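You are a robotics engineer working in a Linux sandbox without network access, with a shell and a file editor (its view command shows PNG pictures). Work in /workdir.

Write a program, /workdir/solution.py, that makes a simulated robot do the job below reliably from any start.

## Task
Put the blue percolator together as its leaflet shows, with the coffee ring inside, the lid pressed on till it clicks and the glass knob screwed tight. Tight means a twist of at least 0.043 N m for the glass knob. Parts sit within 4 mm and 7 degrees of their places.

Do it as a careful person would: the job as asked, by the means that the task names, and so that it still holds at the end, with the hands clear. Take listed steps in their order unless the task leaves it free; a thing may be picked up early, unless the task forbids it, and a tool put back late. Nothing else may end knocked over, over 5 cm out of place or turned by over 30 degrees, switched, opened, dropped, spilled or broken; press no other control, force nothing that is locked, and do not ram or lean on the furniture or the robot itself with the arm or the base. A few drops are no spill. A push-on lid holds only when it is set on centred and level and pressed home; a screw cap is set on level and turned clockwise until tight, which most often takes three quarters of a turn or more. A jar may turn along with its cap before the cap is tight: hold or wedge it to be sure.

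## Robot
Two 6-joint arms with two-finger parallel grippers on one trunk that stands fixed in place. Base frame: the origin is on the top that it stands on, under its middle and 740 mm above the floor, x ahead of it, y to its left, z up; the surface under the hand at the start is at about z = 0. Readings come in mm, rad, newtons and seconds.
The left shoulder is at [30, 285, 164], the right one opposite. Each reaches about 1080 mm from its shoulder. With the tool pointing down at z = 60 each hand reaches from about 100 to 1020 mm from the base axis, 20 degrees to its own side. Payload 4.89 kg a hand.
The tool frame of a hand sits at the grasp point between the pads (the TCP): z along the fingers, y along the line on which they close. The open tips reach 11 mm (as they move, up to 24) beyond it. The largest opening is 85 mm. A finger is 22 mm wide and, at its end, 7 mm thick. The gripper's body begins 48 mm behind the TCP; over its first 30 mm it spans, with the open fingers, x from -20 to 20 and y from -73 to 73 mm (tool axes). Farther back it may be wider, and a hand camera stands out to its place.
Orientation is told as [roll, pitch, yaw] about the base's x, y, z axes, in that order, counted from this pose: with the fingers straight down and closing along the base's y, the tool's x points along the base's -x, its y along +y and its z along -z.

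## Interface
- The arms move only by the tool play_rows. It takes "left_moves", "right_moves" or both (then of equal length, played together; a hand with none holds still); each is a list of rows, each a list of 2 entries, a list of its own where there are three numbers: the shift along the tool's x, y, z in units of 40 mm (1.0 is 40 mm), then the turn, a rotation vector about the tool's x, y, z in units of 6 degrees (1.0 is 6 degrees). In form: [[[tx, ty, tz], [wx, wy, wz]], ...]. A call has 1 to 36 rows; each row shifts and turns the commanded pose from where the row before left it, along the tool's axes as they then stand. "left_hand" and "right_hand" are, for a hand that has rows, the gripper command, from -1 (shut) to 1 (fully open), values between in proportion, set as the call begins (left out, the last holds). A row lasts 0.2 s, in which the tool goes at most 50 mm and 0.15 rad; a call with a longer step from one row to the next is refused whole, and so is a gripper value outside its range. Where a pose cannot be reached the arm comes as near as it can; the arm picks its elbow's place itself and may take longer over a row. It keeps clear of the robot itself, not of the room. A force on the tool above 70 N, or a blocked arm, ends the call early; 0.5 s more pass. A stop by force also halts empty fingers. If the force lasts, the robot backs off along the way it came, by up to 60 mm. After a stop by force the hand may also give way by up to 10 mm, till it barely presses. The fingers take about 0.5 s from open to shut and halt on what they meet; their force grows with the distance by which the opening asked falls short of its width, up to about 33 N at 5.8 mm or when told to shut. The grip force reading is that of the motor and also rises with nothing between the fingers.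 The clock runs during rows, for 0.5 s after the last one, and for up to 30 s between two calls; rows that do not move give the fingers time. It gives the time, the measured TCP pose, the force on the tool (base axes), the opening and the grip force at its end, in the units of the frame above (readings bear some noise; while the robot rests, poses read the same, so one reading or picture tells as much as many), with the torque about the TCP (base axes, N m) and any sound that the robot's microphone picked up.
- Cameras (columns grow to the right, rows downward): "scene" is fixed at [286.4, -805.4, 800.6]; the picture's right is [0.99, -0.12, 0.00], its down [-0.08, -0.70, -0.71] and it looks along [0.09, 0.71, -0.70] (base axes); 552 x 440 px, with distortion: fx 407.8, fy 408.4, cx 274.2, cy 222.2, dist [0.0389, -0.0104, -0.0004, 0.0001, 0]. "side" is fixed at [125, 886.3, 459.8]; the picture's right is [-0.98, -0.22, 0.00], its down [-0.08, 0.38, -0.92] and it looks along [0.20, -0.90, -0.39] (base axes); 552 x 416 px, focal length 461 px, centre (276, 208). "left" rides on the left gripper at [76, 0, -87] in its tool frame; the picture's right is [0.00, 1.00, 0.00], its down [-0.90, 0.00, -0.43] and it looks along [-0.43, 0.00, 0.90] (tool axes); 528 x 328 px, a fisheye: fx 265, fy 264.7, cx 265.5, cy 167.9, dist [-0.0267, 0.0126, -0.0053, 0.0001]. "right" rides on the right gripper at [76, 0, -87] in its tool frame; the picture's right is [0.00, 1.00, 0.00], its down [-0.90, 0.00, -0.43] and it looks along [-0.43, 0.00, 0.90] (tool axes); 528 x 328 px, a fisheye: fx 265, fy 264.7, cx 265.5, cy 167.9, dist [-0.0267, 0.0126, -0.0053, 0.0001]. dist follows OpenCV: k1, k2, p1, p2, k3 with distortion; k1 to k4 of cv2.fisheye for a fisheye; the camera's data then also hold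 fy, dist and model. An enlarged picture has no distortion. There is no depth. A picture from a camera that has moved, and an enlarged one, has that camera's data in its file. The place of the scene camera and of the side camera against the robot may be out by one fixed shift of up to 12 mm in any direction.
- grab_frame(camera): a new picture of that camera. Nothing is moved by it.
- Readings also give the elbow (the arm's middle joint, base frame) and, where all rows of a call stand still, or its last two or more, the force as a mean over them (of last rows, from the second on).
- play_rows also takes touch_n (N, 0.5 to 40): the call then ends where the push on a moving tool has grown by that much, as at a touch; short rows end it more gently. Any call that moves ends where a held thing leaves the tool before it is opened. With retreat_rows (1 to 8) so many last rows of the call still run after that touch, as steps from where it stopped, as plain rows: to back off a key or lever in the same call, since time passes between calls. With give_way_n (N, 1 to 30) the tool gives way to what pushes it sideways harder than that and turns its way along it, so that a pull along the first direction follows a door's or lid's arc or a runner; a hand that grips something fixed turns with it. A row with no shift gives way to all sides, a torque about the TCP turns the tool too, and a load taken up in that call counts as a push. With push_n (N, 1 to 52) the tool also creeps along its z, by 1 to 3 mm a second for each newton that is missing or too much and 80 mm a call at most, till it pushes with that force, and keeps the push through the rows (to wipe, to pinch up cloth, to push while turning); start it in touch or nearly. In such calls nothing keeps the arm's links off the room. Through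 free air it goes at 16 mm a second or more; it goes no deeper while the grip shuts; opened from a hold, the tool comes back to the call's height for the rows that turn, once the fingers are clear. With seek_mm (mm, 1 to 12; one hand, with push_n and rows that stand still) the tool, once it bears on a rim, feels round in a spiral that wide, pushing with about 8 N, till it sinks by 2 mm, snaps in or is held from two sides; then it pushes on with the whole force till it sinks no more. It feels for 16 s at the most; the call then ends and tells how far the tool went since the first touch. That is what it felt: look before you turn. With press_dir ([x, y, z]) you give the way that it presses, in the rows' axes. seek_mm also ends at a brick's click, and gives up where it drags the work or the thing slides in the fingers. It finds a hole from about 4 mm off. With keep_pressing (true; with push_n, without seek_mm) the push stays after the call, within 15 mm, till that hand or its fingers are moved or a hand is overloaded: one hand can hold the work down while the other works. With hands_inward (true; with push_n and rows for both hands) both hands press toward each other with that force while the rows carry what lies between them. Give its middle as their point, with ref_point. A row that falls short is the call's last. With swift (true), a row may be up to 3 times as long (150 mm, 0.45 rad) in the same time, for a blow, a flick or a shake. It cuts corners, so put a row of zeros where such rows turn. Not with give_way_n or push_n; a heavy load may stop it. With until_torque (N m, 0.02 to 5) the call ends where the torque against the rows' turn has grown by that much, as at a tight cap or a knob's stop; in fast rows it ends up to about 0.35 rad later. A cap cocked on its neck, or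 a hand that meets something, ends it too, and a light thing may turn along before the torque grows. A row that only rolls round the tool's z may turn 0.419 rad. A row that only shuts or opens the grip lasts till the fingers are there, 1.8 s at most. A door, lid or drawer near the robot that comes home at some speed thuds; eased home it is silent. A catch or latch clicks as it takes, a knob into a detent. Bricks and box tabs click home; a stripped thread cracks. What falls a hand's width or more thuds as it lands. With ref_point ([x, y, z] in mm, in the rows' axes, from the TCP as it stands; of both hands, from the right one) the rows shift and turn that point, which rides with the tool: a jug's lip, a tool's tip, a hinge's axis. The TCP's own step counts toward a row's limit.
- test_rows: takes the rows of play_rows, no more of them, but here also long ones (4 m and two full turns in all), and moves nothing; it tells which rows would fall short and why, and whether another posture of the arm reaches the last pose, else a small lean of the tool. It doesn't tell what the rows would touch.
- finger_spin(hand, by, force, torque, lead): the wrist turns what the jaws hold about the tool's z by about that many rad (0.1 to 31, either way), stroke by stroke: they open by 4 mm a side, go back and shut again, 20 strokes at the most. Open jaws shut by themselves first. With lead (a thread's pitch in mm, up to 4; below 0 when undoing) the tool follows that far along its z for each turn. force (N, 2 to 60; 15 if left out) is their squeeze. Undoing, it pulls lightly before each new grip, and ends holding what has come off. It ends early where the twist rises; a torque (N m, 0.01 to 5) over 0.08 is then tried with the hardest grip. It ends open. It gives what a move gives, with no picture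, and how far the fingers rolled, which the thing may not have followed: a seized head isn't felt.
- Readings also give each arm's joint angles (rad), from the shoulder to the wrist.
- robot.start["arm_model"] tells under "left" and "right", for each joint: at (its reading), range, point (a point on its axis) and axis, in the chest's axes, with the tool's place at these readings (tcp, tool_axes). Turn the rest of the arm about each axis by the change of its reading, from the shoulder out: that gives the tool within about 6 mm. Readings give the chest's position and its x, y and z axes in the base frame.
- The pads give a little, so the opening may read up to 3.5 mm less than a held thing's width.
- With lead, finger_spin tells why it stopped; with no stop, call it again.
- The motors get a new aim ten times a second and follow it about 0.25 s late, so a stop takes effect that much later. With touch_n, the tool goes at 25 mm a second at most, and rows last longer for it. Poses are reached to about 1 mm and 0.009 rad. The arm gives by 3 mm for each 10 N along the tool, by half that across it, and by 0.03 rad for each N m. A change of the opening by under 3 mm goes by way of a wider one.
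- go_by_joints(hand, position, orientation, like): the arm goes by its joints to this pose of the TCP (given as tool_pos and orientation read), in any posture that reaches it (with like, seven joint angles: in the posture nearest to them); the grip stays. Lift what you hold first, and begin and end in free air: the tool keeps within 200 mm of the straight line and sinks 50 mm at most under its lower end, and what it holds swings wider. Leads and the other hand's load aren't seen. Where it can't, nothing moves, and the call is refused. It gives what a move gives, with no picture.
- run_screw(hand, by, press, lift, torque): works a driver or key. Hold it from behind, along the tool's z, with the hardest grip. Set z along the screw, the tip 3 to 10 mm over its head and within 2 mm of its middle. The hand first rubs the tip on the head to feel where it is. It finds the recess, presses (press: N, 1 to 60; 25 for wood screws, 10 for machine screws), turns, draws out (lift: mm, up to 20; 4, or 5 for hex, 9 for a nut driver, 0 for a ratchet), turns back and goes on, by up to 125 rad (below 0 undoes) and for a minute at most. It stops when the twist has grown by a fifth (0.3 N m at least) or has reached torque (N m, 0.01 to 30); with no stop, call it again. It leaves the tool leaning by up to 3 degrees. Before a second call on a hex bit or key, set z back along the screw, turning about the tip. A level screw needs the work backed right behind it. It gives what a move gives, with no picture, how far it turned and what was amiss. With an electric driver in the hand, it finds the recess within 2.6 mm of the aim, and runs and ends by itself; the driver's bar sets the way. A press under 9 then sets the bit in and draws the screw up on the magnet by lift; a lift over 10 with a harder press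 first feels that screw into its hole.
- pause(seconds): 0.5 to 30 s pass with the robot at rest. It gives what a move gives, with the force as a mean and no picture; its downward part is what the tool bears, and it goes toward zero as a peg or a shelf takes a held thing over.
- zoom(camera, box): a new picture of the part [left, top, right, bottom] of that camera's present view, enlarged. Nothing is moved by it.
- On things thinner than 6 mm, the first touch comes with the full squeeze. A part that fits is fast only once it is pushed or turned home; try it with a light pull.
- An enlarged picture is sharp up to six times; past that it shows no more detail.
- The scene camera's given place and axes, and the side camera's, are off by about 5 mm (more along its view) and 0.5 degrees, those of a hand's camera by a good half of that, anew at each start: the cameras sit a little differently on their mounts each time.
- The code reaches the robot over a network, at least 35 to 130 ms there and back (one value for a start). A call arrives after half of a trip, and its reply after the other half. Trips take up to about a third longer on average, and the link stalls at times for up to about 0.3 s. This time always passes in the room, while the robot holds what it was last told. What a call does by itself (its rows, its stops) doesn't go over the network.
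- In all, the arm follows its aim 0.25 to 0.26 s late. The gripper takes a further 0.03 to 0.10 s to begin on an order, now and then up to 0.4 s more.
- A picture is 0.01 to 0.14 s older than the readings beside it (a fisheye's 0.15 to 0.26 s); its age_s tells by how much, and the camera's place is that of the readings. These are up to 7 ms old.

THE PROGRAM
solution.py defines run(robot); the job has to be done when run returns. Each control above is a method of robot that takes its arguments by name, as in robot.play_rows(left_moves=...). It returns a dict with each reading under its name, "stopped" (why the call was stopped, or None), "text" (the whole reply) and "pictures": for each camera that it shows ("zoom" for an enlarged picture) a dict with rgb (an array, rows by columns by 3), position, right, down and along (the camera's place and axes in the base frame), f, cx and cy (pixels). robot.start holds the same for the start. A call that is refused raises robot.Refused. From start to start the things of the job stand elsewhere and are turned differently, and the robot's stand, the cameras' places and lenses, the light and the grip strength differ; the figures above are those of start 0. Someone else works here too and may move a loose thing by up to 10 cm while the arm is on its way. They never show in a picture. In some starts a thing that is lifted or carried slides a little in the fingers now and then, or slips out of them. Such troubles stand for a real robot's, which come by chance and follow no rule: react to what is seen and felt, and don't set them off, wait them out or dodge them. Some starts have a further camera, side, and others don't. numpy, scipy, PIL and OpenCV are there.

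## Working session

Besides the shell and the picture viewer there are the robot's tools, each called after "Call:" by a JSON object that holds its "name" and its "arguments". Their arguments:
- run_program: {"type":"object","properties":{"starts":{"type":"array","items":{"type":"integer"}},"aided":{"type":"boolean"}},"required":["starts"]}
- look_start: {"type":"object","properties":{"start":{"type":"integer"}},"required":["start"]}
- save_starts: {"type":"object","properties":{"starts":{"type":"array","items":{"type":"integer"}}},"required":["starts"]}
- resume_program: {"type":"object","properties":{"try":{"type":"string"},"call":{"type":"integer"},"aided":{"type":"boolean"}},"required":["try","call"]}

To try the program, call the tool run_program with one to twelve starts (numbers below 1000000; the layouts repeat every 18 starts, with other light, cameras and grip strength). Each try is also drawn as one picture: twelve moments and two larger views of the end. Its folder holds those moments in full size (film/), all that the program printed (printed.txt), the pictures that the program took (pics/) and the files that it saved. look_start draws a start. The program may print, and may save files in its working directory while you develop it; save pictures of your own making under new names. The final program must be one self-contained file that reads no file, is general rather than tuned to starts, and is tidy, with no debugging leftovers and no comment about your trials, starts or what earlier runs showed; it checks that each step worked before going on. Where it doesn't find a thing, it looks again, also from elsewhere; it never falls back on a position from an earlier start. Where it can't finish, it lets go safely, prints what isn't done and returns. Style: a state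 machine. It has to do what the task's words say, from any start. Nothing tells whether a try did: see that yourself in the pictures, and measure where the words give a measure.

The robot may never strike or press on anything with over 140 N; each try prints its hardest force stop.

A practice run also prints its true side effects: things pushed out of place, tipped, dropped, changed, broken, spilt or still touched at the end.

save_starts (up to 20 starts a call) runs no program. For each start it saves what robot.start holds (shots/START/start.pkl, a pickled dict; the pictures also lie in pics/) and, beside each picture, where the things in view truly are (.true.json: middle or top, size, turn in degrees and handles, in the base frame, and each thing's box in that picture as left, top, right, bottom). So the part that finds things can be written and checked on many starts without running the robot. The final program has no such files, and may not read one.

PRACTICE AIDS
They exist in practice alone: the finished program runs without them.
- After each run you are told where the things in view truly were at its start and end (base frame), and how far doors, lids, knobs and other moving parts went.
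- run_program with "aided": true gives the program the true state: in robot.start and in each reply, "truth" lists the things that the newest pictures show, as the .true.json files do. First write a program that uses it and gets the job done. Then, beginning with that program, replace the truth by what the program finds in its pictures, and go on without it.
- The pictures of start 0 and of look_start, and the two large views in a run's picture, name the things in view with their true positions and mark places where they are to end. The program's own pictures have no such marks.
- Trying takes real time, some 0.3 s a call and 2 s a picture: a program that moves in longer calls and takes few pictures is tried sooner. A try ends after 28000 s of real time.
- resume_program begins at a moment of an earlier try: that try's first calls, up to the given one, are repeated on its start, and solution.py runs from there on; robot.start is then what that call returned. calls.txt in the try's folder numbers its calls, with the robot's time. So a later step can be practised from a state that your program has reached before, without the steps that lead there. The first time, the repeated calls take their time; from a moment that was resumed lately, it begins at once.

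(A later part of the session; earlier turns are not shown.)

```bash
cd /workdir && tail -n 215 solution.py
```

```text
        part, hover, last = self.part, self.arm.aim, self.places[self.part]
        if not any(self.travel(shifted(hover, way * last[:3, 2])) for way in (200, -200, 130, -130)):
            raise Setback("no way to look at its ends")
        place = self.look_any_way(part)
        if place is None or not tumbled(place) or not self.travel(hover):
            raise Setback("its ends don't show")
        if place[:3, 2] @ last[:3, 2] < 0:
            self.places[part] = last @ frame(UP * part.body.height, turn([np.pi, 0, 0]))
        return "approach"

    def look_elsewhere(self):
        """Try the part's next likeliest place, or survey anew."""
        part = self.part
        tried = self.places.pop(part)
        self.spots[part] = [spot for spot in self.spots[part]
                            if np.linalg.norm(spot[:3, 3] - tried[:3, 3]) > 30 and self.cell.is_free(part, spot)]
        if not self.spots[part]:
            return "survey"
        self.places[part] = self.spots[part].pop(0)
        return "choose"

    def approach(self):
        """Bring the fingertips just over the part and line them up by a close look."""
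        part, arm = self.part, self.arm
        above = UP * (part.body.height - part.tips + 15)
        arm.grip(self.span + part.slack)
        self.check(arm.move(shifted(self.pickup, above), 5.0, rest=2, touch_n=8.0))
        _, place = self.look(part, self.places[part], 5.0)
        if place is None:
            raise Setback("it isn't where it was", then="choose")
        self.pickup, self.places[part] = place @ np.linalg.inv(self.places[part]) @ self.pickup, place
        self.check(arm.settle(shifted(self.pickup, above)))
        return "grasp"

    def grasp(self):
        """Take the part and lift it."""
        part, arm = self.part, self.arm
        on_table = part not in self.percolator
        if on_table:
            self.homes.insert(0, part.middle(self.places[part]) * [1, 1, 0])
        self.close_on(self.pickup)
        place = self.places.pop(part)
        held, steep = np.linalg.inv(arm.pose) @ place, on_table and part.too_steep(self.pickup, place)
        self.held, self.fit_to_go = held if self.endwise else part.pinched(held), on_table and not (tumbled(place) or steep)
        self.surveys, self.turned = 0, 0.0
        self.link.clicked &= part is KNOB
        outward = self.cell.way_out(part, place)
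        if outward.any():
            self.check(arm.move(shifted(arm.aim, outward + UP * 2), 5.0, touch_n=8.0))
        self.rise(25)
        if steep:
            raise Setback("it could only be taken from the side", then="put_back")
        return "carry" if self.fit_to_go else "put_back"

    def carry(self):
        """Carry the part to where the camera sees the percolator past it, and measure where the part is to go."""
        part, arm = self.part, self.arm
        obstacles = self.cell.obstacles(arm, [STEM, SPRING, RING, SPREADER, LID])
        poses = [pose for pose in self.holding(self.seat[:3, 3] + UP * part.drop, obstacles)
                 if room(arm, self.peek(pose[:3, :3]), part.width, obstacles, self.load) > 10]
        if not any(self.travel(self.peek(pose[:3, :3]), then=[shifted(pose, UP * 120), pose]) for pose in poses[:8]):
            raise Setback("no way to the pot", then="put_back")
        view = self.locate_percolator()
        if part.guide is not self.landmark:
            place = self.match(view, part.guide, self.places[part.guide], shifts((3, 0, 0), (0, 3, 0)), FAIR_FIT)
            if place is None:
                raise Setback(f"the {part.guide.name} doesn't show in the pot")
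            self.places[part.guide] = place
        return "align"

    def align(self):
        """Measure the part in the fingers, and hold it upright and centred just over its way in."""
        arm, entry = self.arm, self.top_of(self.stack)
        for aside in self.part.aside + np.arange(0, 60, 10):
            high = self.over_middle(entry + 35, aside)
            if self.rim_in_sight(high) > 0.35:
                break
        beside = frame([*high[:2, 3], max(arm.aim[2, 3] - 40, high[2, 3])], high[:3, :3])
        self.check(arm.follow(arm.line(arm.aim, beside) + arm.line(beside, high, 20.0), rest=2))
        self.measure_hold()
        if self.look(self.landmark, self.places[self.landmark], 2.0, FAIR_FIT)[1] is None:
            raise Setback("the pot doesn't show below it")
        self.centre(entry + 8)
        return "insert"

    def insert(self):
        """Lower the part by touch, to its seat or to where it slides on alone, and let it go."""
        part = self.part
        touched = self.lower(self.foot_height - part.seat - (part.drop or 14))
        if not touched and not part.drop:
            self.centre(self.foot_height, ROD_PLAY)
            touched = self.lower(28, 2.5, 1.5)
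        if touched and part.guide is POT and 3.5 < self.foot_height - part.seat < 12:
            self.arm.follow([], rest=3, push_n=9, seek_mm=4, press_dir=(-UP @ self.arm.pose[:3, :3]).tolist())
            self.check()
        short = self.foot_height - part.seat
        if not (short < 50 if part.drop else touched and abs(short) < 6):
            raise Setback(f"it stopped {short:.0f} mm from its seat")
        if part is LID:
            return "press"
        self.rise(5 if touched and part.drop else 0)
        self.places[part] = self.seat
        self.let_go()
        return "verify"

    def verify(self):
        """See that the part sits where the leaflet shows it, if need be from further sides."""
        part, arm = self.part, self.arm
        fastened = self.turned > 0 or (part is LID and self.link.clicked)
        least = CLEAR_FIT if fastened else SURE_FIT
        arm.grip(85)
        view, place = self.look(part, self.seat, 4.0, least)
        for roll in (0.8, -0.8):
            if place is None and self.travel(self.lookout(roll, -70)):
                view, place = self.look(part, self.seat, 8.0, least)
        if place is None:
            self.places.pop(part, None)
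            place = self.match(view, part, shifted(self.seat, UP * 3), sliding(part, self.seat, 10) + tipping(0.09), SURE_FIT)
            if place is None:
                raise Setback("it doesn't show in its seat", then="survey")
            self.places[part] = place
            raise Setback("it sits askew", then="choose")
        off_centre, self.places[part] = np.linalg.norm(place[:3, 3] - self.seat[:3, 3]), place
        if off_centre > (2.0 if part is STEM else 3.0) and not (part.drop or fastened):
            raise Setback("it sits off centre", then="choose")
        return {LID: "press", KNOB: "screw"}.get(part, "advance")

    def press(self):
        """Press the lid home by its collar till it clicks."""
        part, arm = self.part, self.arm
        if self.held is None:
            self.take_in_seat(LID, arm.roll(arm.aim))
        for attempt, force in enumerate((20.0, 32.0, 32.0)):
            self.lower(20, force, 1.0)
            self.rise(0.3 * arm.read("ft_force")[2])
            if attempt and not self.link.clicked:  # if it resists a light pull, the click went unheard
                self.link.clicked = arm.move(shifted(arm.aim, UP * 5), 1.0, touch_n=3.0) is not None
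            if self.link.clicked:
                self.places[LID] = self.seat_of(LID)
                self.let_go()
                return "advance" if part is LID else "screw"
        if part is LID and self.held is None:
            self.held = LID.pinched(np.linalg.inv(arm.pose) @ self.places.pop(LID))
        raise Setback("the lid didn't click", then="put_back" if part is LID else "press")

    def screw(self):
        """Turn the knob clockwise in strokes till it is tight, and try that with a fresh grip."""
        rolls, tight = self.wrist_range(), False
        while self.link.clicked and not tight and self.turned < 2.5 * THREAD_ANGLE:
            tight = self.stroke(rolls) and self.stroke(list(np.linspace(rolls[0], rolls[0] - 0.6, 19)))
        if not self.link.clicked:
            raise Setback("the lid popped up", then="press")
        return "advance" if tight and self.turned > 0.7 * THREAD_ANGLE else "unscrew"

    def unscrew(self):
        """Turn a knob that binds, or won't take, off its thread again."""
        rolls = self.wrist_range()[::-1]
        self.turned = min(self.turned, THREAD_ANGLE)
        while self.turned > -0.5:
            if self.stroke(rolls[:int(10 * self.turned) + 10]):
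                self.setbacks.append(Setback("it turns neither on nor off"))
                return "give_up"
        self.turned = 0.0
        raise Setback("it didn't go tight on its thread", then="choose")

    def advance(self):
        """Count the part as done."""
        self.stack.append(self.part)
        self.setbacks, self.homes, self.surveys = [], [], 0
        return "finish" if KNOB in self.stack else "choose"

    def put_back(self):
        """Set the part down on the table, to take it anew."""
        place = self.carry_home()
        if place is None:
            raise Setback("no way to put it back")
        self.places[self.part] = place if tumbled(place) else frame(place[:3, 3] * [1, 1, 0])
        self.set_down()
        if tumbled(place):
            raise Setback("it still lies on its side")
        return "choose"

    def recover(self):
        """Lift the hand clear, with the part if it still holds it, and take up the job where it now stands."""
        arm, part, then = self.arm, self.part, getattr(self.setbacks[-1], "then", None)
        for each in self.cell.arms:
            each.aim = each.pose
        if self.held is not None and self.gripping:
            self.rise(SAFE_HEIGHT + 5 - self.foot_height)
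            return then or ("carry" if self.fit_to_go and len(self.setbacks) % 2 else "put_back")
        if self.held is not None:
            over_pot = np.hypot(*((arm.pose @ self.held) - self.seat)[:2, 3]) < POT.body.radius
            self.places.update({part: self.seat} if over_pot else {})
            then = None
        self.let_go(8.0)
        return then or ("verify" if part in self.percolator else "choose")

    def give_up(self):
        """Say what isn't done, and stand what is held on the table."""
        print(f"Not done: {', '.join(part.name for part in LEAFLET_ORDER if part not in self.stack)}. "
              f"The {self.part.name}: {self.setbacks[-1]}.")
        if self.held is not None and self.gripping:
            self.carry_home()
            self.set_down()
        return "finish"

    def finish(self):
        """Leave the hands open and clear."""
        self.let_go()
        self.rise(CLEAR_HEIGHT + 70 - self.arm.aim[2, 3])
        return "end"


def run(robot):
    Job(robot).run()
```

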